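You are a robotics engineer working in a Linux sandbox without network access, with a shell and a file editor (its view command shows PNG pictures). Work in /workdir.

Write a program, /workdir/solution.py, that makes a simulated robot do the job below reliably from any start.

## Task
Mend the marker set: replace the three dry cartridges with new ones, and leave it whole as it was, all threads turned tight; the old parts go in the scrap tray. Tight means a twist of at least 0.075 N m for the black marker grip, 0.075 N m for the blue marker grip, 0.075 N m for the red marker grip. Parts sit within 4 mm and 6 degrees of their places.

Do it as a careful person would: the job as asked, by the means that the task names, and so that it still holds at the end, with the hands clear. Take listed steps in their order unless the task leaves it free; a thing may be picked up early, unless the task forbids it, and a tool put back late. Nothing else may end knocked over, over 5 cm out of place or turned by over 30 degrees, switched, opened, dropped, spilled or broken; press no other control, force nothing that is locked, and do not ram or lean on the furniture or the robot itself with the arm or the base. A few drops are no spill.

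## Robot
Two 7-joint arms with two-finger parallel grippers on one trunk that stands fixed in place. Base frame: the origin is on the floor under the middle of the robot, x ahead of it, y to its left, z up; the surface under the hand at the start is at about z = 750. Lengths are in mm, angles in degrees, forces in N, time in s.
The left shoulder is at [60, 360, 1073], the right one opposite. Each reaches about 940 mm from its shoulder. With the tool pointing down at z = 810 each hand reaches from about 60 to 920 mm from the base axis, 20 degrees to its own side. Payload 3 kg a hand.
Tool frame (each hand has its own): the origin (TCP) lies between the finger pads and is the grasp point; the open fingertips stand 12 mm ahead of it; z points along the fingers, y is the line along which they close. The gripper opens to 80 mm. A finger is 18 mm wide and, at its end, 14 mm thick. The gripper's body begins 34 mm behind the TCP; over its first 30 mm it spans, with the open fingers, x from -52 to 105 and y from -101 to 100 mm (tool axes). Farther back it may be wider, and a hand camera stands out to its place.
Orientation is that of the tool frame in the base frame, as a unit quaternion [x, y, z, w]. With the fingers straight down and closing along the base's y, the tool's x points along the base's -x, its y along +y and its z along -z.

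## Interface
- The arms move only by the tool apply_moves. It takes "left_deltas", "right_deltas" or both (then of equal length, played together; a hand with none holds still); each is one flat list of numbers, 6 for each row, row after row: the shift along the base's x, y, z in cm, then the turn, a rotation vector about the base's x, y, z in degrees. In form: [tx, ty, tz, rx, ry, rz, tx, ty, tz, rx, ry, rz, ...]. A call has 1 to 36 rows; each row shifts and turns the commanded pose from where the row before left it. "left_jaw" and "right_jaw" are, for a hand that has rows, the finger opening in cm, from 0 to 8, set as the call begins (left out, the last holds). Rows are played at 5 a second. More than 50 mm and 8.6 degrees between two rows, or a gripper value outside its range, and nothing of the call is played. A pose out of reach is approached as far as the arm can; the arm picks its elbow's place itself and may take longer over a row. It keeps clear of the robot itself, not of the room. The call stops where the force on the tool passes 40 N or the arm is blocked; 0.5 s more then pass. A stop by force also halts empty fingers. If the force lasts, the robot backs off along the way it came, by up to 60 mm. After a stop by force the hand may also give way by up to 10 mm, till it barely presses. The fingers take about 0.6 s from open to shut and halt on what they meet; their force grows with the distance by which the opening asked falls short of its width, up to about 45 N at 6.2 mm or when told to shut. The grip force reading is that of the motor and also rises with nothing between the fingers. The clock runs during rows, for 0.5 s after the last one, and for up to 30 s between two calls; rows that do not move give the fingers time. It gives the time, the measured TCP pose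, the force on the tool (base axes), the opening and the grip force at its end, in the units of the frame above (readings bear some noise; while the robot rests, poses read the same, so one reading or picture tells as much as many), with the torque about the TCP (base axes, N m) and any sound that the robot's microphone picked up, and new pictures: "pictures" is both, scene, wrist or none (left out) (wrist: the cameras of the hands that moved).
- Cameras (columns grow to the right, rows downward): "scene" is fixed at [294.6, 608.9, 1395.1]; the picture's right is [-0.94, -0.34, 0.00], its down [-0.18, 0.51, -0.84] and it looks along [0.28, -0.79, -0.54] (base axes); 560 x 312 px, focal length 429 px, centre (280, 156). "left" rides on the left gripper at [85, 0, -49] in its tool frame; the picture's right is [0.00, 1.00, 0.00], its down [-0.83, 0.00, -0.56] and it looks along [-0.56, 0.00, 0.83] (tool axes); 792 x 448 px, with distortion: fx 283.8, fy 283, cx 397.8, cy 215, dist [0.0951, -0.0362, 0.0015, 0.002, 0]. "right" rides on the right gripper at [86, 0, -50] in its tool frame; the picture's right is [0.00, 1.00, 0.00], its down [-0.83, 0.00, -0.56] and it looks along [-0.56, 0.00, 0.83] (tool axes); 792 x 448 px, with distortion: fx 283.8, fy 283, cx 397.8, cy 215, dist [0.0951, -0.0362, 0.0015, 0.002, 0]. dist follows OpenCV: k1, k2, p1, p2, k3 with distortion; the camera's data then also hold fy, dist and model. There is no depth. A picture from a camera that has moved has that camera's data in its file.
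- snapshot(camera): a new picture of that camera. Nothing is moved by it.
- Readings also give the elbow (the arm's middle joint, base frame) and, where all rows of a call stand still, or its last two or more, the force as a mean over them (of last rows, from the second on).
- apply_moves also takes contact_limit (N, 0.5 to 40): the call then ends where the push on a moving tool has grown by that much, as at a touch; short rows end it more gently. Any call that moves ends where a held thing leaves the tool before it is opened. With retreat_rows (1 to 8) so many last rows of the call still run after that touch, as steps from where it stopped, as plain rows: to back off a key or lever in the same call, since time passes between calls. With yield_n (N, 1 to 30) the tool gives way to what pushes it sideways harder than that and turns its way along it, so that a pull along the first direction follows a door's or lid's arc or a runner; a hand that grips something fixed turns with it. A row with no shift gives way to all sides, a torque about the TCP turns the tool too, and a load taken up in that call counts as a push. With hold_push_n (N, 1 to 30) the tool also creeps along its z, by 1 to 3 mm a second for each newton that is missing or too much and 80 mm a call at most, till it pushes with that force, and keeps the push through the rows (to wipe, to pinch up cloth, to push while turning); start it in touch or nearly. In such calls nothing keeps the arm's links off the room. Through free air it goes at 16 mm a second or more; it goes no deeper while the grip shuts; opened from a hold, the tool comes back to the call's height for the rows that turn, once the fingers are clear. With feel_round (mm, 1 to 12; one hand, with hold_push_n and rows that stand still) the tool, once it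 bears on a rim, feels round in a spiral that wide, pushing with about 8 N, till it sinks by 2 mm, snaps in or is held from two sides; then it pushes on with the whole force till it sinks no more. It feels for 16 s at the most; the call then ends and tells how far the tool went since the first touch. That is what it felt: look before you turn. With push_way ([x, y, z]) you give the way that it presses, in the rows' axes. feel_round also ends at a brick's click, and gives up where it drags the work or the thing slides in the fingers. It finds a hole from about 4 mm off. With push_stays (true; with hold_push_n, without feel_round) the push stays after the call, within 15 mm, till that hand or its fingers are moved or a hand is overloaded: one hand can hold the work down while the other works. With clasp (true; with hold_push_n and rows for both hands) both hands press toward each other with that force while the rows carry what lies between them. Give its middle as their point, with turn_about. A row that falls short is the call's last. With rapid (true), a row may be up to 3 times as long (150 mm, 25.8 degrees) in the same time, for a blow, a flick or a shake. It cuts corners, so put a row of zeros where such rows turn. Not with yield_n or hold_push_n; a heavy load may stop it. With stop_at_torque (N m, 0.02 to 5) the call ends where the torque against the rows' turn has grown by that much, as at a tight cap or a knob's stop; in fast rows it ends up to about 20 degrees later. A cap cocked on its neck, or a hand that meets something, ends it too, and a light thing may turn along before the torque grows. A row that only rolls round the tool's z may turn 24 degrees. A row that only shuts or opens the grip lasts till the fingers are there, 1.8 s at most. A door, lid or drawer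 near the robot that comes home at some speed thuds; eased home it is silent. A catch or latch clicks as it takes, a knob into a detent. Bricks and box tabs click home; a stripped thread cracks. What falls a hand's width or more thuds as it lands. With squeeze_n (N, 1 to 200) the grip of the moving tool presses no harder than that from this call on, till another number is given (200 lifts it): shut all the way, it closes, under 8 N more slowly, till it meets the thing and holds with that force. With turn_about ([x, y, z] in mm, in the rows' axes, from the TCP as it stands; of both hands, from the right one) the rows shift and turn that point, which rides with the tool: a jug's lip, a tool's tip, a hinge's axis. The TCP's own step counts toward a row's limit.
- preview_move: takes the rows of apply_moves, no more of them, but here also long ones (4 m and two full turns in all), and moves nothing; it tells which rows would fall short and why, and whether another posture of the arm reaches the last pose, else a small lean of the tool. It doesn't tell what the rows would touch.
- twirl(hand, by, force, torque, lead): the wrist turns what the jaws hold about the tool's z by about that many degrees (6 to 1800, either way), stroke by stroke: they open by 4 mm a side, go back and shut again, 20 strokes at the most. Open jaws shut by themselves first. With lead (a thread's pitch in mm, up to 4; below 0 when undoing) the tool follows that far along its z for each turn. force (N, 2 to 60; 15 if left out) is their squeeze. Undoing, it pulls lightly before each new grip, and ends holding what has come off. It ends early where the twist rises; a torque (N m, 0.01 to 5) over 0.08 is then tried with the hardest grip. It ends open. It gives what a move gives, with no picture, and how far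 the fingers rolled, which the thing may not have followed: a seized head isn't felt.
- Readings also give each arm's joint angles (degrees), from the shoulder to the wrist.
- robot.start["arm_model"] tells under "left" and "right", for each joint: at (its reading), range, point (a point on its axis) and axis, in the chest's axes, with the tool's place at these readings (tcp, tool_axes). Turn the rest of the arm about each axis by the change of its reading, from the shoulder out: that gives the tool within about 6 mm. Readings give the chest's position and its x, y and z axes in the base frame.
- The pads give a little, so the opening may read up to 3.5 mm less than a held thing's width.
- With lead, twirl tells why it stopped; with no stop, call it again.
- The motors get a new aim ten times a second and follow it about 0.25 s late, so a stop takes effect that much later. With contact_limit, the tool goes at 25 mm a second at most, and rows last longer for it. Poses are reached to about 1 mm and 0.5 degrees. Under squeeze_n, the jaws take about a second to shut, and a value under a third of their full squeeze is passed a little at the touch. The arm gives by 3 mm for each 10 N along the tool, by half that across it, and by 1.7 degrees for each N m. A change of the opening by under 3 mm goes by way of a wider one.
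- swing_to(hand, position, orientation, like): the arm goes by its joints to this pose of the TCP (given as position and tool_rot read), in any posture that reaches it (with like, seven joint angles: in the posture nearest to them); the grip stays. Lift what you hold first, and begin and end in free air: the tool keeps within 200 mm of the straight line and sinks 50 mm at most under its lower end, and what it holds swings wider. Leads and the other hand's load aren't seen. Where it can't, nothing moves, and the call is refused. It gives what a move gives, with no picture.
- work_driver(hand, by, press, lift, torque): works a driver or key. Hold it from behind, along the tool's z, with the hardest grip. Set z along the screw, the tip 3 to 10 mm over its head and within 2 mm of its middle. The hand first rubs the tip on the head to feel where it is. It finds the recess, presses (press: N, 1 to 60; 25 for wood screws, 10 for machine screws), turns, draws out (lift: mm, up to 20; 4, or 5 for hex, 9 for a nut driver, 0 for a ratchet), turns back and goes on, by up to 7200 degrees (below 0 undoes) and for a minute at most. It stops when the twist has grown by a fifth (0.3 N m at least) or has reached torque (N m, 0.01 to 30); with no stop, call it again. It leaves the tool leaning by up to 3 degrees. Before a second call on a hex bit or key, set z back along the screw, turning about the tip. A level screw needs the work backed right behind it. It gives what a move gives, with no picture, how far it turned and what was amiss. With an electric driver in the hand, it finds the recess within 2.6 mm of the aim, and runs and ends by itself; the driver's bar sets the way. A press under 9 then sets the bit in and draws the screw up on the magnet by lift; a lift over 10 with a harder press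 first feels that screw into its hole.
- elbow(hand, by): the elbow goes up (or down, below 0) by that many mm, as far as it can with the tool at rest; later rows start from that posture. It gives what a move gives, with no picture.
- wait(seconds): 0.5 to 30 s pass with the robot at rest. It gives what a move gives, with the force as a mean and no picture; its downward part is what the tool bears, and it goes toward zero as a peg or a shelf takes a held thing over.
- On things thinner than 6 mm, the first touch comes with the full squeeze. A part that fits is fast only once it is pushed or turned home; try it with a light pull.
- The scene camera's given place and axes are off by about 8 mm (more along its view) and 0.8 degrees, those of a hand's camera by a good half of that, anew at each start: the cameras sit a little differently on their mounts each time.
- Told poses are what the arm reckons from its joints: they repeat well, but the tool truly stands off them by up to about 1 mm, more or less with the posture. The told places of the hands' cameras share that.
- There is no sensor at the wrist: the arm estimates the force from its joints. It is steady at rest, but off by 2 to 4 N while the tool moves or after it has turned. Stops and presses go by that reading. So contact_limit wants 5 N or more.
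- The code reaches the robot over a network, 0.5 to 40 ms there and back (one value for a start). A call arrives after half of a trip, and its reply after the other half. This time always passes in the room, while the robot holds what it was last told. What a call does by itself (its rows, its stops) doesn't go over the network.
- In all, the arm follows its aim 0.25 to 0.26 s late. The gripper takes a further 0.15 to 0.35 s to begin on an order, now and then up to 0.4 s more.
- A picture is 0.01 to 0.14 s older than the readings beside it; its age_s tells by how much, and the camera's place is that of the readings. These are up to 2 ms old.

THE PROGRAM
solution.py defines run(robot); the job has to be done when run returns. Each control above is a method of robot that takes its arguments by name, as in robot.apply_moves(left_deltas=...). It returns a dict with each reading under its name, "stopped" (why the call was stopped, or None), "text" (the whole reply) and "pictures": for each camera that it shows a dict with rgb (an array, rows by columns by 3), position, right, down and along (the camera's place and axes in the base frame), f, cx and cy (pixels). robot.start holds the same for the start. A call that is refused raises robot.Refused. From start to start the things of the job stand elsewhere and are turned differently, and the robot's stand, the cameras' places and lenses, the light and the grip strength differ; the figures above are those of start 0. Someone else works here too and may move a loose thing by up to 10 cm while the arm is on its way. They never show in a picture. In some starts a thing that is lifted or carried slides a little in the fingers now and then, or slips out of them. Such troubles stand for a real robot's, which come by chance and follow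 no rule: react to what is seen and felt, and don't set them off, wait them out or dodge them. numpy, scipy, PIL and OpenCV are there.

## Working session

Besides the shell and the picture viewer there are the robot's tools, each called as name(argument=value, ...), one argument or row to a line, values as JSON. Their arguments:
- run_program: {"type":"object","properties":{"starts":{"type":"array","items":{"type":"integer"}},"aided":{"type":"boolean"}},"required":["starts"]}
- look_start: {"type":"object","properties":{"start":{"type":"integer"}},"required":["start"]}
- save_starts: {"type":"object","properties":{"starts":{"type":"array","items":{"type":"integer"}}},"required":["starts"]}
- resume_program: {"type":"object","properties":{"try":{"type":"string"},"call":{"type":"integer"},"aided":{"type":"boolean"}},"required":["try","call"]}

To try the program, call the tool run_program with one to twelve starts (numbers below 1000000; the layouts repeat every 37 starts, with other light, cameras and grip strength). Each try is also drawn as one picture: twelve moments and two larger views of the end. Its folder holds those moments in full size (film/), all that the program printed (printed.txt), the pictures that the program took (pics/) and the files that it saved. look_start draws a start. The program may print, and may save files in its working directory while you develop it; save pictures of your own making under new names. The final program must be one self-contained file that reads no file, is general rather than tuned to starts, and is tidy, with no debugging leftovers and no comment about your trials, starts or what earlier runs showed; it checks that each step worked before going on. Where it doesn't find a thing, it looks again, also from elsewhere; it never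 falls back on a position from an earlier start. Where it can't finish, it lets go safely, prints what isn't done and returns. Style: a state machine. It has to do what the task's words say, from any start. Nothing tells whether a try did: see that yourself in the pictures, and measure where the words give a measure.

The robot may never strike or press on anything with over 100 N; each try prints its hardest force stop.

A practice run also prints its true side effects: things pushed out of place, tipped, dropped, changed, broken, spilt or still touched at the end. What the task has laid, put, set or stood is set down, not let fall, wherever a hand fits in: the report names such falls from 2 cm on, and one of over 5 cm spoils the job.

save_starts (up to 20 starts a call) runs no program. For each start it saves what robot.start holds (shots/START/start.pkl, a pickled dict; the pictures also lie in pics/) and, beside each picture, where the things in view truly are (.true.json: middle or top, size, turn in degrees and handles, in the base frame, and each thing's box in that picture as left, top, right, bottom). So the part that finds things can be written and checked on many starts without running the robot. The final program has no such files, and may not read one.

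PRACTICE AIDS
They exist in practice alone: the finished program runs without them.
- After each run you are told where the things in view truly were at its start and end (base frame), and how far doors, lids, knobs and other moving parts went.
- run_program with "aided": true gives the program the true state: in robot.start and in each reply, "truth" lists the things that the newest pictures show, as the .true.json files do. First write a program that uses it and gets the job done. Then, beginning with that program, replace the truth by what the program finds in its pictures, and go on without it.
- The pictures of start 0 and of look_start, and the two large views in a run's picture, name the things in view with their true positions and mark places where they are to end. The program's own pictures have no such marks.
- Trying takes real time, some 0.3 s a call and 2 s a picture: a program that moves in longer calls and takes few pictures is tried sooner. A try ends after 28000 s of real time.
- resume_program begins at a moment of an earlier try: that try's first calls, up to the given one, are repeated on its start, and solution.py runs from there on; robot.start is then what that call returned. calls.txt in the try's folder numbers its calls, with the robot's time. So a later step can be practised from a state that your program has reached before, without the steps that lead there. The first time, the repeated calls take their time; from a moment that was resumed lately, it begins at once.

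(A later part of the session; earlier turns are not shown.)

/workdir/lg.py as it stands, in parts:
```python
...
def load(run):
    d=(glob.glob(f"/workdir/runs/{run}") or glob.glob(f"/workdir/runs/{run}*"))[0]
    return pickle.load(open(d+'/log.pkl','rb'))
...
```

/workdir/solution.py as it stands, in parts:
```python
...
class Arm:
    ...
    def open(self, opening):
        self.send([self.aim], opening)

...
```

run_program(
  starts=[0,50,165,155],
  aided=true,
)

```text
start 0: the program ran to its end; ended at 975 s after 652 calls; force stops 0; side effects: none; picture: runs/029_start0/film.png
truly, at the start (base frame, mm): black marker barrel middle [579.0, 53.0, 792.0], turned -90.0 degrees; ink cartridge middle [692.0, 41.0, 802.0], turned -88.0 degrees; blue marker barrel middle [579.0, -5.0, 792.0], turned -90.0 degrees; ink cartridge middle [689.0, 127.0, 802.0], turned -88.0 degrees; red marker barrel middle [579.0, -63.0, 792.0], turned -90.0 degrees; ink cartridge middle [691.0, 84.0, 802.0], turned -88.0 degrees; black marker grip middle [579.0, 53.0, 854.0], turned -90.0 degrees; black marker cap middle [579.0, 53.0, 876.0], turned -90.0 degrees; blue marker grip middle [579.0, -5.0, 854.0], turned -90.0 degrees; blue marker cap middle [579.0, -5.0, 876.0], turned -90.0 degrees; red marker grip middle [579.0, -63.0, 854.0], turned -90.0 degrees; red marker cap middle [579.0, -63.0, 876.0], turned -90.0 degrees; scrap tray top [606.0, -204.0, 754.0], turned -68.0 degrees; scrap tray middle [606.0, -204.0, 761.0], turned -68.0 degrees; refill holder middle [575.0, -5.0, 767.0], turned -90.0 degrees; cartridge holder middle [705.0, 85.0, 765.0], turned -88.0 degrees
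truly, at the end (base frame, mm): black marker barrel middle [580.0, 53.0, 792.0], turned -92.0 degrees; blue marker barrel middle [580.0, -5.0, 792.0], turned -93.0 degrees; red marker barrel middle [579.0, -63.0, 792.0], turned -93.0 degrees; black marker grip middle [580.0, 53.0, 854.0], turned -101.0 degrees; black marker cap middle [580.0, 53.0, 876.0], turned -101.0 degrees; blue marker grip middle [580.0, -5.0, 854.0], turned 154.0 degrees; blue marker cap middle [580.0, -5.0, 876.0], turned 154.0 degrees; red marker grip middle [579.0, -63.0, 854.0], turned 72.0 degrees; red marker cap middle [579.0, -63.0, 876.0], turned 72.0 degrees; dry cartridge middle [597.0, -210.0, 760.0], turned 22.0 degrees; dry cartridge middle [612.0, -198.0, 760.0], turned -158.0 degrees; dry cartridge middle [582.0, -217.0, 760.0], turned 22.0 degrees; scrap tray top [605.0, -203.0, 754.0], turned -68.0 degrees; scrap tray middle [605.0, -203.0, 761.0], turned -68.0 degrees
truly, parts that move: pen tin lid turns from 0 (shut) to 172 (open) degrees: -0 at the start, -0 to -0 on the way, -0 at the end
SURV.#0 UNSC.blag#135 PARK.blag#158 UNSC.blug#172 PARK.blug#198 UNSC.redg#212 PARK.redg#235 FETC.blad#249 SCRA.blad#261 FETC.blud#272 SCRA.blud#282 FETC.redd#293 SCRA.redd#303 FETC.blan#314 INSE.blan#322 FETC.blun#331 INSE.blun#339 FETC.redn#348 INSE.redn#356 FETC.blag#365 FIT.blag#375 TIGH.blag#384 FETC.blug#415 FIT.blug#425 TIGH.blug#434 FETC.redg#462 FIT.redg#471 TIGH.redg#480 INSP.#600 
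red marker: mended
blue marker: mended
black marker: mended
red found r 6:0 8:0 9.5:0 11:0 12.5:0 14:2 16:14 | after r 6:0 8:1 9.5:1 11:0 12.5:1 14:1 16:1 18:13
blue found r 6:0 8:0 9.5:0 11:0 12.5:0 14:6 | after r 6:0 8:0 9.5:1 11:6
black found l 6:0 8:0 9.5:0 11:7 | after l 6:2 8:2 9.5:1 11:1 12.5:1 14:10
calls 611 robot time 974.9 real 1448 cpu 52

start 50: the program ran to its end; ended at 948 s after 618 calls; force stops 0; side effects: none; picture: runs/029_start50/film.png
truly, at the start (base frame, mm): black marker barrel middle [579.0, 53.0, 792.0], turned -90.0 degrees; ink cartridge middle [656.0, 7.0, 802.0], turned -83.0 degrees; blue marker barrel middle [579.0, -5.0, 792.0], turned -90.0 degrees; ink cartridge middle [646.0, 93.0, 802.0], turned -83.0 degrees; red marker barrel middle [579.0, -63.0, 792.0], turned -90.0 degrees; ink cartridge middle [651.0, 50.0, 802.0], turned -83.0 degrees; black marker grip middle [579.0, 53.0, 854.0], turned -90.0 degrees; black marker cap middle [579.0, 53.0, 876.0], turned -90.0 degrees; blue marker grip middle [579.0, -5.0, 854.0], turned -90.0 degrees; blue marker cap middle [579.0, -5.0, 876.0], turned -90.0 degrees; red marker grip middle [579.0, -63.0, 854.0], turned -90.0 degrees; red marker cap middle [579.0, -63.0, 876.0], turned -90.0 degrees; scrap tray top [663.0, -187.0, 754.0], turned -100.0 degrees; refill holder middle [575.0, -5.0, 767.0], turned -90.0 degrees; scrap tray middle [663.0, -187.0, 761.0], turned -100.0 degrees; cartridge holder middle [665.0, 52.0, 765.0], turned -83.0 degrees
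truly, at the end (base frame, mm): black marker barrel middle [579.0, 53.0, 792.0], turned -91.0 degrees; blue marker barrel middle [578.0, -5.0, 792.0], turned -93.0 degrees; red marker barrel middle [577.0, -63.0, 792.0], turned -93.0 degrees; black marker grip middle [579.0, 53.0, 854.0], turned -99.0 degrees; black marker cap middle [579.0, 53.0, 876.0], turned -99.0 degrees; blue marker grip middle [578.0, -5.0, 854.0], turned 157.0 degrees; blue marker cap middle [578.0, -5.0, 876.0], turned 157.0 degrees; red marker grip middle [577.0, -63.0, 854.0], turned 66.0 degrees; red marker cap middle [578.0, -63.0, 876.0], turned 66.0 degrees; dry cartridge middle [668.0, -184.0, 760.0], turned 169.0 degrees; dry cartridge middle [690.0, -189.0, 760.0], turned 170.0 degrees; dry cartridge middle [639.0, -178.0, 760.0], turned 170.0 degrees; scrap tray top [664.0, -186.0, 754.0], turned -100.0 degrees; scrap tray middle [664.0, -186.0, 761.0], turned -100.0 degrees
truly, parts that move: pen tin lid turns from 0 (shut) to 172 (open) degrees: -0 at the start, -0 to -0 on the way, -0 at the end
SURV.#0 UNSC.blag#122 PARK.blag#145 UNSC.blug#159 PARK.blug#184 UNSC.redg#198 PARK.redg#222 FETC.blad#236 SCRA.blad#245 FETC.blud#256 SCRA.blud#264 FETC.redd#275 SCRA.redd#283 FETC.blan#294 INSE.blan#302 FETC.blun#311 INSE.blun#319 FETC.redn#328 INSE.redn#336 FETC.blag#345 FIT.blag#353 TIGH.blag#362 FETC.blug#393 FIT.blug#402 TIGH.blug#411 FETC.redg#440 FIT.redg#449 TIGH.redg#458 INSP.#573 
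red marker: mended
blue marker: mended
black marker: mended
red found r 6:0 8:0 9.5:0 11:9 | after r 6:0 8:0 9.5:0 11:0 12.5:11
blue found r 6:0 8:0 9.5:0 11:12 | after r 6:0 8:1 9.5:1 11:1 12.5:13
black found l 6:0 8:0 9.5:0 11:8 | after l 6:0 8:-1 9.5:0 11:3 12.5:3 14:13
calls 584 robot time 948.4 real 1407 cpu 56

start 165: the program ran to its end; ended at 950 s after 606 calls; force stops 0; side effects: none; picture: runs/029_start165/film.png
truly, at the start (base frame, mm): black marker barrel middle [679.0, 53.0, 792.0], turned -90.0 degrees; ink cartridge middle [784.0, 43.0, 802.0], turned -114.0 degrees; blue marker barrel middle [679.0, -5.0, 792.0], turned -90.0 degrees; ink cartridge middle [818.0, 122.0, 802.0], turned -114.0 degrees; red marker barrel middle [679.0, -63.0, 792.0], turned -90.0 degrees; ink cartridge middle [801.0, 83.0, 802.0], turned -114.0 degrees; black marker grip middle [679.0, 53.0, 854.0], turned -90.0 degrees; black marker cap middle [679.0, 53.0, 876.0], turned -90.0 degrees; blue marker grip middle [679.0, -5.0, 854.0], turned -90.0 degrees; blue marker cap middle [679.0, -5.0, 876.0], turned -90.0 degrees; red marker grip middle [679.0, -63.0, 854.0], turned -90.0 degrees; red marker cap middle [679.0, -63.0, 876.0], turned -90.0 degrees; scrap tray top [785.0, -143.0, 754.0], turned -76.0 degrees; refill holder middle [675.0, -5.0, 767.0], turned -90.0 degrees; cartridge holder middle [814.0, 77.0, 765.0], turned -114.0 degrees
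truly, at the end (base frame, mm): black marker barrel middle [680.0, 52.0, 792.0], turned -95.0 degrees; blue marker barrel middle [678.0, -6.0, 792.0], turned -94.0 degrees; red marker barrel middle [676.0, -64.0, 792.0], turned -94.0 degrees; black marker grip middle [680.0, 52.0, 854.0], turned -120.0 degrees; black marker cap middle [680.0, 52.0, 876.0], turned -120.0 degrees; blue marker grip middle [678.0, -6.0, 854.0], turned 42.0 degrees; blue marker cap middle [678.0, -6.0, 876.0], turned 42.0 degrees; red marker grip middle [676.0, -64.0, 854.0], turned 80.0 degrees; red marker cap middle [676.0, -64.0, 876.0], turned 80.0 degrees; dry cartridge middle [773.0, -144.0, 760.0], turned -164.0 degrees; dry cartridge middle [793.0, -138.0, 760.0], turned -166.0 degrees; dry cartridge middle [811.0, -133.0, 760.0], turned -166.0 degrees; scrap tray top [785.0, -142.0, 754.0], turned -76.0 degrees
SURV.#0 UNSC.blag#122 PARK.blag#145 UNSC.blug#159 PARK.blug#185 UNSC.redg#199 PARK.redg#222 FETC.blad#236 SCRA.blad#244 FETC.blud#255 SCRA.blud#263 FETC.redd#274 SCRA.redd#282 FETC.blan#293 INSE.blan#304 FETC.blun#313 INSE.blun#321 FETC.redn#330 INSE.redn#338 FETC.blag#347 FIT.blag#357 TIGH.blag#366 FETC.blug#398 FIT.blug#405 TIGH.blug#412 FETC.redg#442 FIT.redg#451 TIGH.redg#460 INSP.#566 
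red marker: mended
blue marker: mended
black marker: mended
red found r 6:0 8:0 9.5:1 11:6 | after r 6:-1 8:-1 9.5:-1 11:11
blue found r 6:1 8:0 9.5:0 11:10 | after r 6:0 8:0 9.5:11
black found l 6:0 8:1 9.5:1 11:13 | after l 6:0 8:0 9.5:0 11:12
calls 577 robot time 949.7 real 1389 cpu 50

start 155: the program ran to its end; ended at 951 s after 624 calls; force stops 0; side effects: none; picture: runs/029_start155/film.png
truly, at the start (base frame, mm): black marker barrel middle [629.0, 103.0, 792.0], turned -90.0 degrees; ink cartridge middle [728.0, 88.0, 802.0], turned -85.0 degrees; blue marker barrel middle [629.0, 45.0, 792.0], turned -90.0 degrees; ink cartridge middle [721.0, 174.0, 802.0], turned -85.0 degrees; red marker barrel middle [629.0, -13.0, 792.0], turned -90.0 degrees; ink cartridge middle [725.0, 131.0, 802.0], turned -85.0 degrees; black marker grip middle [629.0, 103.0, 854.0], turned -90.0 degrees; black marker cap middle [629.0, 103.0, 876.0], turned -90.0 degrees; blue marker grip middle [629.0, 45.0, 854.0], turned -90.0 degrees; blue marker cap middle [629.0, 45.0, 876.0], turned -90.0 degrees; red marker grip middle [629.0, -13.0, 854.0], turned -90.0 degrees; red marker cap middle [629.0, -13.0, 876.0], turned -90.0 degrees; scrap tray top [732.0, -37.0, 754.0], turned -90.0 degrees; cartridge holder middle [739.0, 132.0, 765.0], turned -85.0 degrees; scrap tray middle [732.0, -37.0, 761.0], turned -90.0 degrees; refill holder middle [625.0, 45.0, 767.0], turned -90.0 degrees
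truly, at the end (base frame, mm): black marker barrel middle [629.0, 103.0, 792.0], turned -92.0 degrees; blue marker barrel middle [629.0, 45.0, 792.0], turned -93.0 degrees; red marker barrel middle [629.0, -13.0, 792.0], turned -93.0 degrees; black marker grip middle [629.0, 103.0, 854.0], turned -109.0 degrees; black marker cap middle [629.0, 103.0, 876.0], turned -109.0 degrees; blue marker grip middle [629.0, 45.0, 854.0], turned -90.0 degrees; blue marker cap middle [629.0, 45.0, 876.0], turned -90.0 degrees; red marker grip middle [629.0, -13.0, 854.0], turned 74.0 degrees; red marker cap middle [629.0, -13.0, 876.0], turned 74.0 degrees; dry cartridge middle [727.0, -37.0, 760.0], turned 179.0 degrees; dry cartridge middle [704.0, -36.0, 760.0], turned 180.0 degrees; dry cartridge middle [755.0, -34.0, 760.0], turned -180.0 degrees; scrap tray top [732.0, -36.0, 754.0], turned -90.0 degrees; pen tin lid middle [825.0, 520.0, 626.0], turned to -0.0 degrees (shut 0.0, open 172.0)
truly, parts that move: pen tin lid turns from 0 (shut) to 172 (open) degrees: -0 at the start, -0 to -0 on the way, -0 at the end
SURV.#0 UNSC.blag#122 PARK.blag#145 UNSC.blug#159 PARK.blug#182 UNSC.redg#196 PARK.redg#222 FETC.blad#236 SCRA.blad#245 FETC.blud#256 SCRA.blud#264 FETC.redd#275 SCRA.redd#283 FETC.blan#294 INSE.blan#305 FETC.blun#314 INSE.blun#323 FETC.redn#332 INSE.redn#340 FETC.blag#351 FIT.blag#361 TIGH.blag#370 FETC.blug#402 FIT.blug#411 TIGH.blug#420 FETC.redg#450 FIT.redg#457 TIGH.redg#466 INSP.#580 
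red marker: mended
blue marker: mended
black marker: mended
red found r 6:0 8:0 9.5:0 11:10 | after r 6:0 8:0 9.5:0 11:0 12.5:5 14:17
blue found l 6:0 8:0 9.5:0 11:10 | after l 6:1 8:0 9.5:0 11:8
black found l 6:0 8:0 9.5:0 11:12 | after l 6:-1 8:-1 9.5:-1 11:-1 12.5:12
calls 591 robot time 951.5 real 1410 cpu 55
```

```bash
cd /workdir && cp solution_final_028.py solution.py && md5sum solution.py
```

```text
3e7382c7623582540d17343518781fca  solution.py
```

run_program(
  starts=[185,187,189,191,193,195,197,199,201,203,205,207],
)

```text
start 185: the program ran to its end; ended at 719 s after 430 calls; force stops 0; side effects: none; picture: runs/030_start185/film.png
truly, at the start (base frame, mm): black marker barrel middle [579.0, 53.0, 792.0], turned -90.0 degrees; ink cartridge middle [692.0, 41.0, 802.0], turned -88.0 degrees; blue marker barrel middle [579.0, -5.0, 792.0], turned -90.0 degrees; ink cartridge middle [689.0, 127.0, 802.0], turned -88.0 degrees; red marker barrel middle [579.0, -63.0, 792.0], turned -90.0 degrees; ink cartridge middle [691.0, 84.0, 802.0], turned -88.0 degrees; black marker grip middle [579.0, 53.0, 854.0], turned -90.0 degrees; black marker cap middle [579.0, 53.0, 876.0], turned -90.0 degrees; blue marker grip middle [579.0, -5.0, 854.0], turned -90.0 degrees; blue marker cap middle [579.0, -5.0, 876.0], turned -90.0 degrees; red marker grip middle [579.0, -63.0, 854.0], turned -90.0 degrees; red marker cap middle [579.0, -63.0, 876.0], turned -90.0 degrees; scrap tray top [606.0, -204.0, 754.0], turned -68.0 degrees; cartridge holder middle [705.0, 85.0, 765.0], turned -88.0 degrees; refill holder middle [575.0, -5.0, 767.0], turned -90.0 degrees; scrap tray middle [606.0, -204.0, 761.0], turned -68.0 degrees
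truly, at the end (base frame, mm): black marker barrel middle [579.0, 53.0, 792.0], turned -92.0 degrees; blue marker barrel middle [578.0, -5.0, 792.0], turned -92.0 degrees; red marker barrel middle [576.0, -64.0, 792.0], turned -91.0 degrees; ink cartridge middle [576.0, -63.0, 806.0], turned -109.0 degrees; black marker grip middle [579.0, 53.0, 854.0], turned -97.0 degrees; black marker cap middle [579.0, 53.0, 876.0], turned -97.0 degrees; blue marker grip middle [578.0, -5.0, 854.0], turned 155.0 degrees; blue marker cap middle [578.0, -5.0, 876.0], turned 155.0 degrees; red marker grip middle [576.0, -64.0, 854.0], turned 93.0 degrees; red marker cap middle [576.0, -64.0, 876.0], turned 93.0 degrees; dry cartridge middle [598.0, -208.0, 760.0], turned 22.0 degrees; dry cartridge middle [614.0, -201.0, 760.0], turned -158.0 degrees; dry cartridge middle [582.0, -218.0, 760.0], turned 24.0 degrees; scrap tray top [606.0, -205.0, 754.0], turned -68.0 degrees; scrap tray middle [606.0, -205.0, 761.0], turned -68.0 degrees
truly, parts that move: pen tin lid turns from 0 (shut) to 172 (open) degrees: -0 at the start, -0 to -0 on the way, -0 at the end
red marker: mended
blue marker: mended
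black marker: mended

start 187: the program ran to its end; ended at 711 s after 422 calls; force stops 0; side effects: none; picture: runs/030_start187/film.png
truly, at the start (base frame, mm): black marker barrel middle [679.0, 3.0, 792.0], turned -90.0 degrees; ink cartridge middle [748.0, 11.0, 802.0], turned -120.0 degrees; blue marker barrel middle [679.0, -55.0, 792.0], turned -90.0 degrees; ink cartridge middle [791.0, 85.0, 802.0], turned -120.0 degrees; red marker barrel middle [679.0, -113.0, 792.0], turned -90.0 degrees; ink cartridge middle [769.0, 48.0, 802.0], turned -120.0 degrees; black marker grip middle [679.0, 3.0, 854.0], turned -90.0 degrees; black marker cap middle [679.0, 3.0, 876.0], turned -90.0 degrees; blue marker grip middle [679.0, -55.0, 854.0], turned -90.0 degrees; blue marker cap middle [679.0, -55.0, 876.0], turned -90.0 degrees; red marker grip middle [679.0, -113.0, 854.0], turned -90.0 degrees; red marker cap middle [679.0, -113.0, 876.0], turned -90.0 degrees; scrap tray top [802.0, -209.0, 754.0], turned -90.0 degrees; cartridge holder middle [782.0, 41.0, 765.0], turned -120.0 degrees
truly, at the end (base frame, mm): black marker barrel middle [679.0, 3.0, 792.0], turned -88.0 degrees; blue marker barrel middle [679.0, -55.0, 792.0], turned -89.0 degrees; ink cartridge middle [679.0, -56.0, 806.0], turned -171.0 degrees; red marker barrel middle [679.0, -113.0, 792.0], turned -89.0 degrees; ink cartridge middle [679.0, -113.0, 806.0], turned -141.0 degrees; black marker grip middle [679.0, 3.0, 854.0], turned -106.0 degrees; black marker cap middle [679.0, 3.0, 876.0], turned -106.0 degrees; blue marker grip middle [679.0, -55.0, 854.0], turned 50.0 degrees; blue marker cap middle [679.0, -55.0, 876.0], turned 50.0 degrees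; red marker grip middle [679.0, -113.0, 854.0], turned 156.0 degrees; red marker cap middle [679.0, -113.0, 876.0], turned 156.0 degrees; dry cartridge middle [795.0, -208.0, 760.0], turned 180.0 degrees; dry cartridge middle [777.0, -206.0, 760.0], turned 180.0 degrees; dry cartridge middle [812.0, -207.0, 760.0], turned 179.0 degrees; scrap tray top [802.0, -209.0, 754.0], turned -91.0 degrees; scrap tray middle [802.0, -209.0, 761.0], turned -91.0 degrees
red marker: mended
blue marker: mended
black marker: mended

start 189: the program ran to its end; ended at 744 s after 432 calls; force stops 0; side effects: none; picture: runs/030_start189/film.png
truly, at the start (base frame, mm): black marker barrel middle [579.0, 53.0, 792.0], turned -90.0 degrees; ink cartridge middle [691.0, 8.0, 802.0], turned -101.0 degrees; blue marker barrel middle [579.0, -5.0, 792.0], turned -90.0 degrees; ink cartridge middle [708.0, 93.0, 802.0], turned -101.0 degrees; red marker barrel middle [579.0, -63.0, 792.0], turned -90.0 degrees; ink cartridge middle [700.0, 50.0, 802.0], turned -101.0 degrees; black marker grip middle [579.0, 53.0, 854.0], turned -90.0 degrees; black marker cap middle [579.0, 53.0, 876.0], turned -90.0 degrees; blue marker grip middle [579.0, -5.0, 854.0], turned -90.0 degrees; blue marker cap middle [579.0, -5.0, 876.0], turned -90.0 degrees; red marker grip middle [579.0, -63.0, 854.0], turned -90.0 degrees; red marker cap middle [579.0, -63.0, 876.0], turned -90.0 degrees; scrap tray top [610.0, -178.0, 754.0], turned -89.0 degrees; scrap tray middle [610.0, -178.0, 761.0], turned -89.0 degrees; refill holder middle [575.0, -5.0, 767.0], turned -90.0 degrees; cartridge holder middle [714.0, 48.0, 765.0], turned -101.0 degrees
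truly, at the end (base frame, mm): black marker barrel middle [579.0, 52.0, 792.0], turned -90.0 degrees; blue marker barrel middle [579.0, -5.0, 792.0], turned -89.0 degrees; red marker barrel middle [579.0, -63.0, 792.0], turned -91.0 degrees; ink cartridge middle [579.0, -64.0, 806.0], turned -112.0 degrees; black marker grip middle [579.0, 52.0, 854.0], turned -86.0 degrees; black marker cap middle [579.0, 52.0, 876.0], turned -86.0 degrees; blue marker grip middle [579.0, -5.0, 854.0], turned 162.0 degrees; blue marker cap middle [579.0, -5.0, 876.0], turned 162.0 degrees; red marker grip middle [579.0, -63.0, 854.0], turned 84.0 degrees; red marker cap middle [579.0, -63.0, 876.0], turned 84.0 degrees; dry cartridge middle [612.0, -174.0, 760.0], turned -175.0 degrees; dry cartridge middle [635.0, -175.0, 760.0], turned -179.0 degrees; dry cartridge middle [579.0, -179.0, 760.0], turned 3.0 degrees; scrap tray top [610.0, -177.0, 754.0], turned -89.0 degrees; scrap tray middle [610.0, -177.0, 761.0], turned -89.0 degrees
truly, parts that move: pen tin lid turns from 0 (shut) to 172 (open) degrees: -0 at the start, -0 to -0 on the way, -0 at the end
red marker: mended
blue marker: mended
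black marker: mended

start 191: the program ran to its end; ended at 698 s after 418 calls; force stops 0; side effects: none; picture: runs/030_start191/film.png
truly, at the start (base frame, mm): black marker barrel middle [729.0, -47.0, 792.0], turned -90.0 degrees; ink cartridge middle [805.0, -40.0, 802.0], turned -107.0 degrees; blue marker barrel middle [729.0, -105.0, 792.0], turned -90.0 degrees; ink cartridge middle [830.0, 42.0, 802.0], turned -107.0 degrees; red marker barrel middle [729.0, -163.0, 792.0], turned -90.0 degrees; ink cartridge middle [818.0, 1.0, 802.0], turned -107.0 degrees; black marker grip middle [729.0, -47.0, 854.0], turned -90.0 degrees; black marker cap middle [729.0, -47.0, 876.0], turned -90.0 degrees; blue marker grip middle [729.0, -105.0, 854.0], turned -90.0 degrees; blue marker cap middle [729.0, -105.0, 876.0], turned -90.0 degrees; red marker grip middle [729.0, -163.0, 854.0], turned -90.0 degrees; red marker cap middle [729.0, -163.0, 876.0], turned -90.0 degrees; scrap tray top [844.0, -238.0, 754.0], turned -96.0 degrees; cartridge holder middle [831.0, -3.0, 765.0], turned -107.0 degrees; refill holder middle [725.0, -105.0, 767.0], turned -90.0 degrees
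truly, at the end (base frame, mm): black marker barrel middle [729.0, -47.0, 792.0], turned -90.0 degrees; ink cartridge middle [729.0, -47.0, 806.0], turned -107.0 degrees; blue marker barrel middle [729.0, -105.0, 792.0], turned -89.0 degrees; ink cartridge middle [728.0, -105.0, 806.0], turned -99.0 degrees; red marker barrel middle [729.0, -163.0, 792.0], turned -90.0 degrees; ink cartridge middle [729.0, -162.0, 806.0], turned 11.0 degrees; black marker grip middle [729.0, -47.0, 854.0], turned 100.0 degrees; blue marker grip middle [729.0, -105.0, 854.0], turned 159.0 degrees; blue marker cap middle [729.0, -105.0, 876.0], turned 159.0 degrees; red marker grip middle [729.0, -163.0, 854.0], turned 171.0 degrees; red marker cap middle [729.0, -163.0, 876.0], turned 171.0 degrees; dry cartridge middle [852.0, -235.0, 760.0], turned -5.0 degrees; dry cartridge middle [816.0, -231.0, 760.0], turned 175.0 degrees; dry cartridge middle [835.0, -232.0, 760.0], turned 171.0 degrees; scrap tray top [845.0, -238.0, 754.0], turned -96.0 degrees; scrap tray middle [845.0, -238.0, 761.0], turned -96.0 degrees
red marker: mended
blue marker: mended
black marker: mended

start 193: the program ran to its end; ended at 701 s after 415 calls; force stops 0; side effects: none; picture: runs/030_start193/film.png
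truly, at the start (base frame, mm): black marker barrel middle [679.0, 103.0, 792.0], turned -90.0 degrees; ink cartridge middle [795.0, 71.0, 802.0], turned -67.0 degrees; blue marker barrel middle [679.0, 45.0, 792.0], turned -90.0 degrees; ink cartridge middle [761.0, 150.0, 802.0], turned -67.0 degrees; red marker barrel middle [679.0, -13.0, 792.0], turned -90.0 degrees; ink cartridge middle [778.0, 110.0, 802.0], turned -67.0 degrees; black marker grip middle [679.0, 103.0, 854.0], turned -90.0 degrees; black marker cap middle [679.0, 103.0, 876.0], turned -90.0 degrees; blue marker grip middle [679.0, 45.0, 854.0], turned -90.0 degrees; blue marker cap middle [679.0, 45.0, 876.0], turned -90.0 degrees; red marker grip middle [679.0, -13.0, 854.0], turned -90.0 degrees; red marker cap middle [679.0, -13.0, 876.0], turned -90.0 degrees; scrap tray top [791.0, -107.0, 754.0], turned -109.0 degrees; refill holder middle [675.0, 45.0, 767.0], turned -90.0 degrees; scrap tray middle [791.0, -107.0, 761.0], turned -109.0 degrees; cartridge holder middle [791.0, 116.0, 765.0], turned -67.0 degrees
truly, at the end (base frame, mm): black marker barrel middle [679.0, 103.0, 792.0], turned -90.0 degrees; blue marker barrel middle [679.0, 45.0, 792.0], turned -90.0 degrees; red marker barrel middle [679.0, -13.0, 792.0], turned -90.0 degrees; ink cartridge middle [679.0, -13.0, 806.0], turned -76.0 degrees; black marker grip middle [679.0, 103.0, 854.0], turned -80.0 degrees; black marker cap middle [679.0, 103.0, 876.0], turned -80.0 degrees; blue marker grip middle [679.0, 45.0, 854.0], turned -63.0 degrees; blue marker cap middle [679.0, 45.0, 876.0], turned -63.0 degrees; red marker grip middle [679.0, -13.0, 854.0], turned 78.0 degrees; red marker cap middle [679.0,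 -13.0, 876.0], turned 78.0 degrees; dry cartridge middle [785.0, -103.0, 760.0], turned 158.0 degrees; dry cartridge middle [814.0, -120.0, 760.0], turned 147.0 degrees; dry cartridge middle [768.0, -96.0, 760.0], turned 161.0 degrees; scrap tray top [792.0, -107.0, 754.0], turned -110.0 degrees
red marker: mended
blue marker: mended
black marker: mended

start 195: the program ran to its end; ended at 710 s after 427 calls; force stops 0; side effects: none; picture: runs/030_start195/film.png
truly, at the start (base frame, mm): black marker barrel middle [679.0, -47.0, 792.0], turned -90.0 degrees; ink cartridge middle [743.0, -41.0, 802.0], turned -93.0 degrees; blue marker barrel middle [679.0, -105.0, 792.0], turned -90.0 degrees; ink cartridge middle [747.0, 45.0, 802.0], turned -93.0 degrees; red marker barrel middle [679.0, -163.0, 792.0], turned -90.0 degrees; ink cartridge middle [745.0, 2.0, 802.0], turned -93.0 degrees; black marker grip middle [679.0, -47.0, 854.0], turned -90.0 degrees; black marker cap middle [679.0, -47.0, 876.0], turned -90.0 degrees; blue marker grip middle [679.0, -105.0, 854.0], turned -90.0 degrees; blue marker cap middle [679.0, -105.0, 876.0], turned -90.0 degrees; red marker grip middle [679.0, -163.0, 854.0], turned -90.0 degrees; red marker cap middle [679.0, -163.0, 876.0], turned -90.0 degrees; scrap tray top [781.0, -181.0, 754.0], turned -85.0 degrees; cartridge holder middle [759.0, 1.0, 765.0], turned -93.0 degrees; refill holder middle [675.0, -105.0, 767.0], turned -90.0 degrees
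truly, at the end (base frame, mm): black marker barrel middle [681.0, -47.0, 792.0], turned -88.0 degrees; ink cartridge middle [681.0, -47.0, 806.0], turned -158.0 degrees; blue marker barrel middle [680.0, -106.0, 792.0], turned -91.0 degrees; ink cartridge middle [680.0, -106.0, 806.0], turned -82.0 degrees; red marker barrel middle [679.0, -163.0, 792.0], turned -91.0 degrees; ink cartridge middle [679.0, -164.0, 806.0], turned -75.0 degrees; black marker grip middle [681.0, -47.0, 854.0], turned -158.0 degrees; black marker cap middle [681.0, -47.0, 876.0], turned -158.0 degrees; blue marker grip middle [680.0, -106.0, 854.0], turned 174.0 degrees; blue marker cap middle [680.0, -106.0, 876.0], turned 174.0 degrees; red marker grip middle [679.0, -163.0, 854.0], turned 170.0 degrees; red marker cap middle [679.0, -163.0, 876.0], turned 170.0 degrees; dry cartridge middle [774.0, -181.0, 760.0], turned -176.0 degrees; dry cartridge middle [807.0, -183.0, 760.0], turned 170.0 degrees; dry cartridge middle [756.0, -179.0, 760.0], turned -174.0 degrees; scrap tray top [782.0, -180.0, 754.0], turned -85.0 degrees
red marker: mended
blue marker: mended
black marker: mended

start 197: the program ran to its end; ended at 697 s after 414 calls; force stops 0; side effects: none; picture: runs/030_start197/film.png
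truly, at the start (base frame, mm): black marker barrel middle [729.0, 3.0, 792.0], turned -90.0 degrees; ink cartridge middle [866.0, -2.0, 802.0], turned -69.0 degrees; blue marker barrel middle [729.0, -55.0, 792.0], turned -90.0 degrees; ink cartridge middle [836.0, 78.0, 802.0], turned -69.0 degrees; red marker barrel middle [729.0, -113.0, 792.0], turned -90.0 degrees; ink cartridge middle [851.0, 38.0, 802.0], turned -69.0 degrees; black marker grip middle [729.0, 3.0, 854.0], turned -90.0 degrees; black marker cap middle [729.0, 3.0, 876.0], turned -90.0 degrees; blue marker grip middle [729.0, -55.0, 854.0], turned -90.0 degrees; blue marker cap middle [729.0, -55.0, 876.0], turned -90.0 degrees; red marker grip middle [729.0, -113.0, 854.0], turned -90.0 degrees; red marker cap middle [729.0, -113.0, 876.0], turned -90.0 degrees; scrap tray top [726.0, -230.0, 754.0], turned -91.0 degrees; scrap tray middle [726.0, -230.0, 761.0], turned -91.0 degrees; refill holder middle [725.0, -55.0, 767.0], turned -90.0 degrees
truly, at the end (base frame, mm): black marker barrel middle [729.0, 3.0, 792.0], turned -90.0 degrees; blue marker barrel middle [729.0, -55.0, 792.0], turned -89.0 degrees; ink cartridge middle [728.0, -55.0, 806.0], turned -77.0 degrees; red marker barrel middle [729.0, -113.0, 792.0], turned -90.0 degrees; ink cartridge middle [729.0, -113.0, 806.0], turned -59.0 degrees; black marker grip middle [729.0, 3.0, 854.0], turned -77.0 degrees; black marker cap middle [729.0, 3.0, 876.0], turned -77.0 degrees; blue marker grip middle [729.0, -55.0, 854.0], turned 162.0 degrees; blue marker cap middle [729.0, -55.0, 876.0], turned 162.0 degrees; red marker grip middle [729.0, -113.0, 854.0], turned 162.0 degrees; red marker cap middle [729.0, -113.0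, 876.0], turned 162.0 degrees; dry cartridge middle [714.0, -228.0, 760.0], turned 178.0 degrees; dry cartridge middle [736.0, -228.0, 760.0], turned 178.0 degrees; dry cartridge middle [754.0, -228.0, 760.0], turned 179.0 degrees; scrap tray top [726.0, -230.0, 754.0], turned -91.0 degrees; scrap tray middle [726.0, -230.0, 761.0], turned -91.0 degrees
red marker: mended
blue marker: mended
black marker: mended

start 199: the program ran to its end; ended at 722 s after 422 calls; force stops 0; side effects: none; picture: runs/030_start199/film.png
truly, at the start (base frame, mm): black marker barrel middle [679.0, 53.0, 792.0], turned -90.0 degrees; ink cartridge middle [777.0, 59.0, 802.0], turned -90.0 degrees; blue marker barrel middle [679.0, -5.0, 792.0], turned -90.0 degrees; ink cartridge middle [778.0, 145.0, 802.0], turned -90.0 degrees; red marker barrel middle [679.0, -63.0, 792.0], turned -90.0 degrees; ink cartridge middle [778.0, 102.0, 802.0], turned -90.0 degrees; black marker grip middle [679.0, 53.0, 854.0], turned -90.0 degrees; black marker cap middle [679.0, 53.0, 876.0], turned -90.0 degrees; blue marker grip middle [679.0, -5.0, 854.0], turned -90.0 degrees; blue marker cap middle [679.0, -5.0, 876.0], turned -90.0 degrees; red marker grip middle [679.0, -63.0, 854.0], turned -90.0 degrees; red marker cap middle [679.0, -63.0, 876.0], turned -90.0 degrees; scrap tray top [694.0, -207.0, 754.0], turned -96.0 degrees; scrap tray middle [694.0, -207.0, 761.0], turned -96.0 degrees; refill holder middle [675.0, -5.0, 767.0], turned -90.0 degrees; cartridge holder middle [792.0, 102.0, 765.0], turned -90.0 degrees
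truly, at the end (base frame, mm): black marker barrel middle [679.0, 53.0, 792.0], turned -90.0 degrees; blue marker barrel middle [679.0, -5.0, 792.0], turned -89.0 degrees; red marker barrel middle [679.0, -63.0, 792.0], turned -90.0 degrees; ink cartridge middle [678.0, -62.0, 806.0], turned -101.0 degrees; black marker grip middle [679.0, 53.0, 854.0], turned -115.0 degrees; black marker cap middle [679.0, 53.0, 876.0], turned -115.0 degrees; blue marker grip middle [679.0, -5.0, 854.0], turned 67.0 degrees; blue marker cap middle [679.0, -5.0, 876.0], turned 67.0 degrees; red marker grip middle [679.0, -63.0, 854.0], turned 86.0 degrees; red marker cap middle [679.0, -63.0, 876.0], turned 86.0 degrees; dry cartridge middle [707.0, -207.0, 760.0], turned 173.0 degrees; dry cartridge middle [685.0, -205.0, 760.0], turned 173.0 degrees; dry cartridge middle [668.0, -201.0, 760.0], turned 173.0 degrees; scrap tray top [694.0, -205.0, 754.0], turned -96.0 degrees; scrap tray middle [694.0, -205.0, 761.0], turned -96.0 degrees
red marker: mended
blue marker: mended
black marker: mended

start 201: the program ran to its end; ended at 686 s after 414 calls; force stops 0; side effects: none; picture: runs/030_start201/film.png
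truly, at the start (base frame, mm): black marker barrel middle [729.0, 53.0, 792.0], turned -90.0 degrees; ink cartridge middle [802.0, 69.0, 802.0], turned -90.0 degrees; blue marker barrel middle [729.0, -5.0, 792.0], turned -90.0 degrees; ink cartridge middle [802.0, 155.0, 802.0], turned -90.0 degrees; red marker barrel middle [729.0, -63.0, 792.0], turned -90.0 degrees; ink cartridge middle [802.0, 112.0, 802.0], turned -90.0 degrees; black marker grip middle [729.0, 53.0, 854.0], turned -90.0 degrees; black marker cap middle [729.0, 53.0, 876.0], turned -90.0 degrees; blue marker grip middle [729.0, -5.0, 854.0], turned -90.0 degrees; blue marker cap middle [729.0, -5.0, 876.0], turned -90.0 degrees; red marker grip middle [729.0, -63.0, 854.0], turned -90.0 degrees; red marker cap middle [729.0, -63.0, 876.0], turned -90.0 degrees; scrap tray top [843.0, -87.0, 754.0], turned 60.0 degrees; cartridge holder middle [816.0, 112.0, 765.0], turned -90.0 degrees; refill holder middle [725.0, -5.0, 767.0], turned -90.0 degrees
truly, at the end (base frame, mm): black marker barrel middle [729.0, 53.0, 792.0], turned -90.0 degrees; blue marker barrel middle [729.0, -5.0, 792.0], turned -90.0 degrees; ink cartridge middle [728.0, -5.0, 806.0], turned -80.0 degrees; red marker barrel middle [729.0, -63.0, 792.0], turned -91.0 degrees; ink cartridge middle [728.0, -64.0, 806.0], turned -103.0 degrees; black marker grip middle [729.0, 53.0, 854.0], turned -64.0 degrees; black marker cap middle [729.0, 53.0, 876.0], turned -64.0 degrees; blue marker grip middle [729.0, -5.0, 854.0], turned 159.0 degrees; blue marker cap middle [729.0, -5.0, 876.0], turned 159.0 degrees; red marker grip middle [729.0, -63.0, 854.0], turned 161.0 degrees; red marker cap middle [729.0, -63.0,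 876.0], turned 161.0 degrees; dry cartridge middle [862.0, -103.0, 760.0], turned 135.0 degrees; dry cartridge middle [833.0, -82.0, 760.0], turned -15.0 degrees; dry cartridge middle [819.0, -78.0, 760.0], turned 164.0 degrees; scrap tray top [844.0, -87.0, 754.0], turned 60.0 degrees
red marker: mended
blue marker: mended
black marker: mended

start 203: the program ran to its end; ended at 711 s after 434 calls; force stops 0; side effects: none; picture: runs/030_start203/film.png
truly, at the start (base frame, mm): black marker barrel middle [729.0, 53.0, 792.0], turned -90.0 degrees; ink cartridge middle [842.0, 56.0, 802.0], turned -81.0 degrees; blue marker barrel middle [729.0, -5.0, 792.0], turned -90.0 degrees; ink cartridge middle [829.0, 141.0, 802.0], turned -81.0 degrees; red marker barrel middle [729.0, -63.0, 792.0], turned -90.0 degrees; ink cartridge middle [836.0, 99.0, 802.0], turned -81.0 degrees; black marker grip middle [729.0, 53.0, 854.0], turned -90.0 degrees; black marker cap middle [729.0, 53.0, 876.0], turned -90.0 degrees; blue marker grip middle [729.0, -5.0, 854.0], turned -90.0 degrees; blue marker cap middle [729.0, -5.0, 876.0], turned -90.0 degrees; red marker grip middle [729.0, -63.0, 854.0], turned -90.0 degrees; red marker cap middle [729.0, -63.0, 876.0], turned -90.0 degrees; scrap tray top [770.0, -187.0, 754.0], turned 111.0 degrees; scrap tray middle [770.0, -187.0, 761.0], turned 111.0 degrees; refill holder middle [725.0, -5.0, 767.0], turned -90.0 degrees; cartridge holder middle [850.0, 101.0, 765.0], turned -81.0 degrees
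truly, at the end (base frame, mm): black marker barrel middle [729.0, 53.0, 792.0], turned -90.0 degrees; blue marker barrel middle [729.0, -5.0, 792.0], turned -89.0 degrees; ink cartridge middle [729.0, -5.0, 806.0], turned -74.0 degrees; red marker barrel middle [729.0, -63.0, 792.0], turned -90.0 degrees; ink cartridge middle [728.0, -63.0, 806.0], turned -94.0 degrees; black marker grip middle [729.0, 53.0, 854.0], turned -76.0 degrees; black marker cap middle [729.0, 53.0, 876.0], turned -76.0 degrees; blue marker grip middle [729.0, -5.0, 854.0], turned 138.0 degrees; blue marker cap middle [729.0, -5.0, 876.0], turned 138.0 degrees; red marker grip middle [729.0, -63.0, 854.0], turned 164.0 degrees; red marker cap middle [729.0, -63.0, 876.0], turned 164.0 degrees; dry cartridge middle [762.0, -189.0, 760.0], turned -159.0 degrees; dry cartridge middle [744.0, -194.0, 760.0], turned -159.0 degrees; dry cartridge middle [775.0, -180.0, 760.0], turned 22.0 degrees; scrap tray top [769.0, -187.0, 754.0], turned 111.0 degrees; scrap tray middle [769.0, -187.0, 761.0], turned 111.0 degrees
fetch: the new blue cartridge has slipped out of the fingers
red marker: mended
blue marker: mended
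black marker: mended

start 205: the program ran to its end; ended at 747 s after 444 calls; force stops 0; side effects: none; picture: runs/030_start205/film.png
truly, at the start (base frame, mm): black marker barrel middle [629.0, 53.0, 792.0], turned -90.0 degrees; ink cartridge middle [769.0, 35.0, 802.0], turned -69.0 degrees; blue marker barrel middle [629.0, -5.0, 792.0], turned -90.0 degrees; ink cartridge middle [738.0, 115.0, 802.0], turned -69.0 degrees; red marker barrel middle [629.0, -63.0, 792.0], turned -90.0 degrees; ink cartridge middle [753.0, 75.0, 802.0], turned -69.0 degrees; black marker grip middle [629.0, 53.0, 854.0], turned -90.0 degrees; black marker cap middle [629.0, 53.0, 876.0], turned -90.0 degrees; blue marker grip middle [629.0, -5.0, 854.0], turned -90.0 degrees; blue marker cap middle [629.0, -5.0, 876.0], turned -90.0 degrees; red marker grip middle [629.0, -63.0, 854.0], turned -90.0 degrees; red marker cap middle [629.0, -63.0, 876.0], turned -90.0 degrees; scrap tray top [730.0, -122.0, 754.0], turned -97.0 degrees; refill holder middle [625.0, -5.0, 767.0], turned -90.0 degrees; scrap tray middle [730.0, -122.0, 761.0], turned -97.0 degrees
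truly, at the end (base frame, mm): black marker barrel middle [629.0, 53.0, 792.0], turned -90.0 degrees; blue marker barrel middle [629.0, -5.0, 792.0], turned -91.0 degrees; red marker barrel middle [629.0, -63.0, 792.0], turned -89.0 degrees; ink cartridge middle [628.0, -63.0, 806.0], turned -86.0 degrees; black marker grip middle [629.0, 53.0, 854.0], turned -85.0 degrees; black marker cap middle [629.0, 53.0, 876.0], turned -85.0 degrees; blue marker grip middle [629.0, -5.0, 854.0], turned 135.0 degrees; blue marker cap middle [629.0, -5.0, 876.0], turned 135.0 degrees; red marker grip middle [629.0, -63.0, 854.0], turned 97.0 degrees; red marker cap middle [629.0, -63.0, 876.0], turned 97.0 degrees; dry cartridge middle [721.0, -119.0, 760.0], turned 173.0 degrees; dry cartridge middle [739.0, -120.0, 760.0], turned 173.0 degrees; dry cartridge middle [759.0, -121.0, 760.0], turned 173.0 degrees; scrap tray top [731.0, -120.0, 754.0], turned -97.0 degrees
truly, parts that move: pen tin lid turns from 0 (shut) to 172 (open) degrees: -0 at the start, -0 to -0 on the way, -0 at the end
fetch: the new blue cartridge has slipped out of the fingers
red marker: mended
blue marker: mended
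black marker: mended

start 207: the program ran to its end; ended at 756 s after 449 calls; force stops 0; side effects: none; picture: runs/030_start207/film.png
truly, at the start (base frame, mm): black marker barrel middle [579.0, 3.0, 792.0], turned -90.0 degrees; ink cartridge middle [701.0, 5.0, 802.0], turned -77.0 degrees; blue marker barrel middle [579.0, -55.0, 792.0], turned -90.0 degrees; ink cartridge middle [681.0, 89.0, 802.0], turned -77.0 degrees; red marker barrel middle [579.0, -113.0, 792.0], turned -90.0 degrees; ink cartridge middle [691.0, 47.0, 802.0], turned -77.0 degrees; black marker grip middle [579.0, 3.0, 854.0], turned -90.0 degrees; black marker cap middle [579.0, 3.0, 876.0], turned -90.0 degrees; blue marker grip middle [579.0, -55.0, 854.0], turned -90.0 degrees; blue marker cap middle [579.0, -55.0, 876.0], turned -90.0 degrees; red marker grip middle [579.0, -113.0, 854.0], turned -90.0 degrees; red marker cap middle [579.0, -113.0, 876.0], turned -90.0 degrees; scrap tray top [671.0, -214.0, 754.0], turned -91.0 degrees; cartridge holder middle [705.0, 51.0, 765.0], turned -77.0 degrees; scrap tray middle [671.0, -214.0, 761.0], turned -91.0 degrees; refill holder middle [575.0, -55.0, 767.0], turned -90.0 degrees
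truly, at the end (base frame, mm): black marker barrel middle [579.0, 3.0, 792.0], turned -91.0 degrees; blue marker barrel middle [579.0, -55.0, 792.0], turned -89.0 degrees; red marker barrel middle [579.0, -113.0, 792.0], turned -90.0 degrees; ink cartridge middle [580.0, -113.0, 806.0], turned -76.0 degrees; black marker grip middle [579.0, 3.0, 854.0], turned 162.0 degrees; black marker cap middle [579.0, 3.0, 876.0], turned 162.0 degrees; blue marker grip middle [579.0, -55.0, 854.0], turned 86.0 degrees; blue marker cap middle [579.0, -55.0, 876.0], turned 86.0 degrees; red marker grip middle [579.0, -113.0, 854.0], turned 95.0 degrees; red marker cap middle [579.0, -113.0, 876.0], turned 95.0 degrees; dry cartridge middle [660.0, -212.0, 760.0], turned 179.0 degrees; dry cartridge middle [680.0, -211.0, 760.0], turned 179.0 degrees; dry cartridge middle [701.0, -211.0, 760.0], turned 179.0 degrees; scrap tray top [671.0, -213.0, 754.0], turned -91.0 degrees; scrap tray middle [671.0, -213.0, 761.0], turned -91.0 degrees
truly, parts that move: pen tin lid turns from 0 (shut) to 172 (open) degrees: -0 at the start, -0 to -0 on the way, -0 at the end
fetch: the new red cartridge has slipped out of the fingers
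red marker: mended
blue marker: mended
black marker: mended
```

```bash
cd /workdir && python3 t_ends.py 030 && python3 - <<'EOF'
import cv2,glob,os,numpy as np,json
tiles=[]
def tile(f,label,W=530):
    im=cv2.rotate(cv2.imread(f),cv2.ROTATE_180); im=(255*(im/255.)**0.7).astype(np.uint8)
    im=cv2.resize(im[60:,60:732],(W,int(388*W/672)),interpolation=cv2.INTER_AREA)
    cv2.putText(im,label+' '+os.path.basename(f)[:5],(4,18),0,0.6,(0,255,255),2); return im
for run in ('028_start124','028_start157','030_start203','030_start205','030_start207'):
    fs=[f for f in sorted(glob.glob(f'runs/{run}/pics/*.png')) if 'scene' not in f]
    z=[json.load(open(f[:-4]+'.json'))['position'][2] for f in fs]
    # recovery begins with a wide view, 250 mm up, in mid-run
    idx=[i for i in range(16,len(fs)-4) if z[i]>1040 and z[i-1]<1020 and z[i+1]>1040]
    print(run,[os.path.basename(fs[i]) for i in idx])
    for i in idx: tiles.append(tile(fs[i],run[9:]))
fs=[f for f in sorted(glob.glob('runs/030_start191/pics/*.png')) if 'scene' not in f]
tiles+= [tile(f,'191') for f in fs[-3:]]
while len(tiles)%3: tiles.append(tiles[0]*0)
cv2.imwrite('v/c.png',np.vstack([np.hstack(tiles[i:i+3]) for i in range(0,len(tiles),3)]))
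EOF
md5sum solution.py solution_final_028.py runs/030_start207/solution.py
```

```text
028_start124 ['308_right.png', '328_right.png']
028_start157 ['283_left.png']
030_start203 ['284_left.png']
030_start205 ['287_left.png']
030_start207 ['305_left.png']
3e7382c7623582540d17343518781fca  solution.py
3e7382c7623582540d17343518781fca  solution_final_028.py
3e7382c7623582540d17343518781fca  runs/030_start207/solution.py
```

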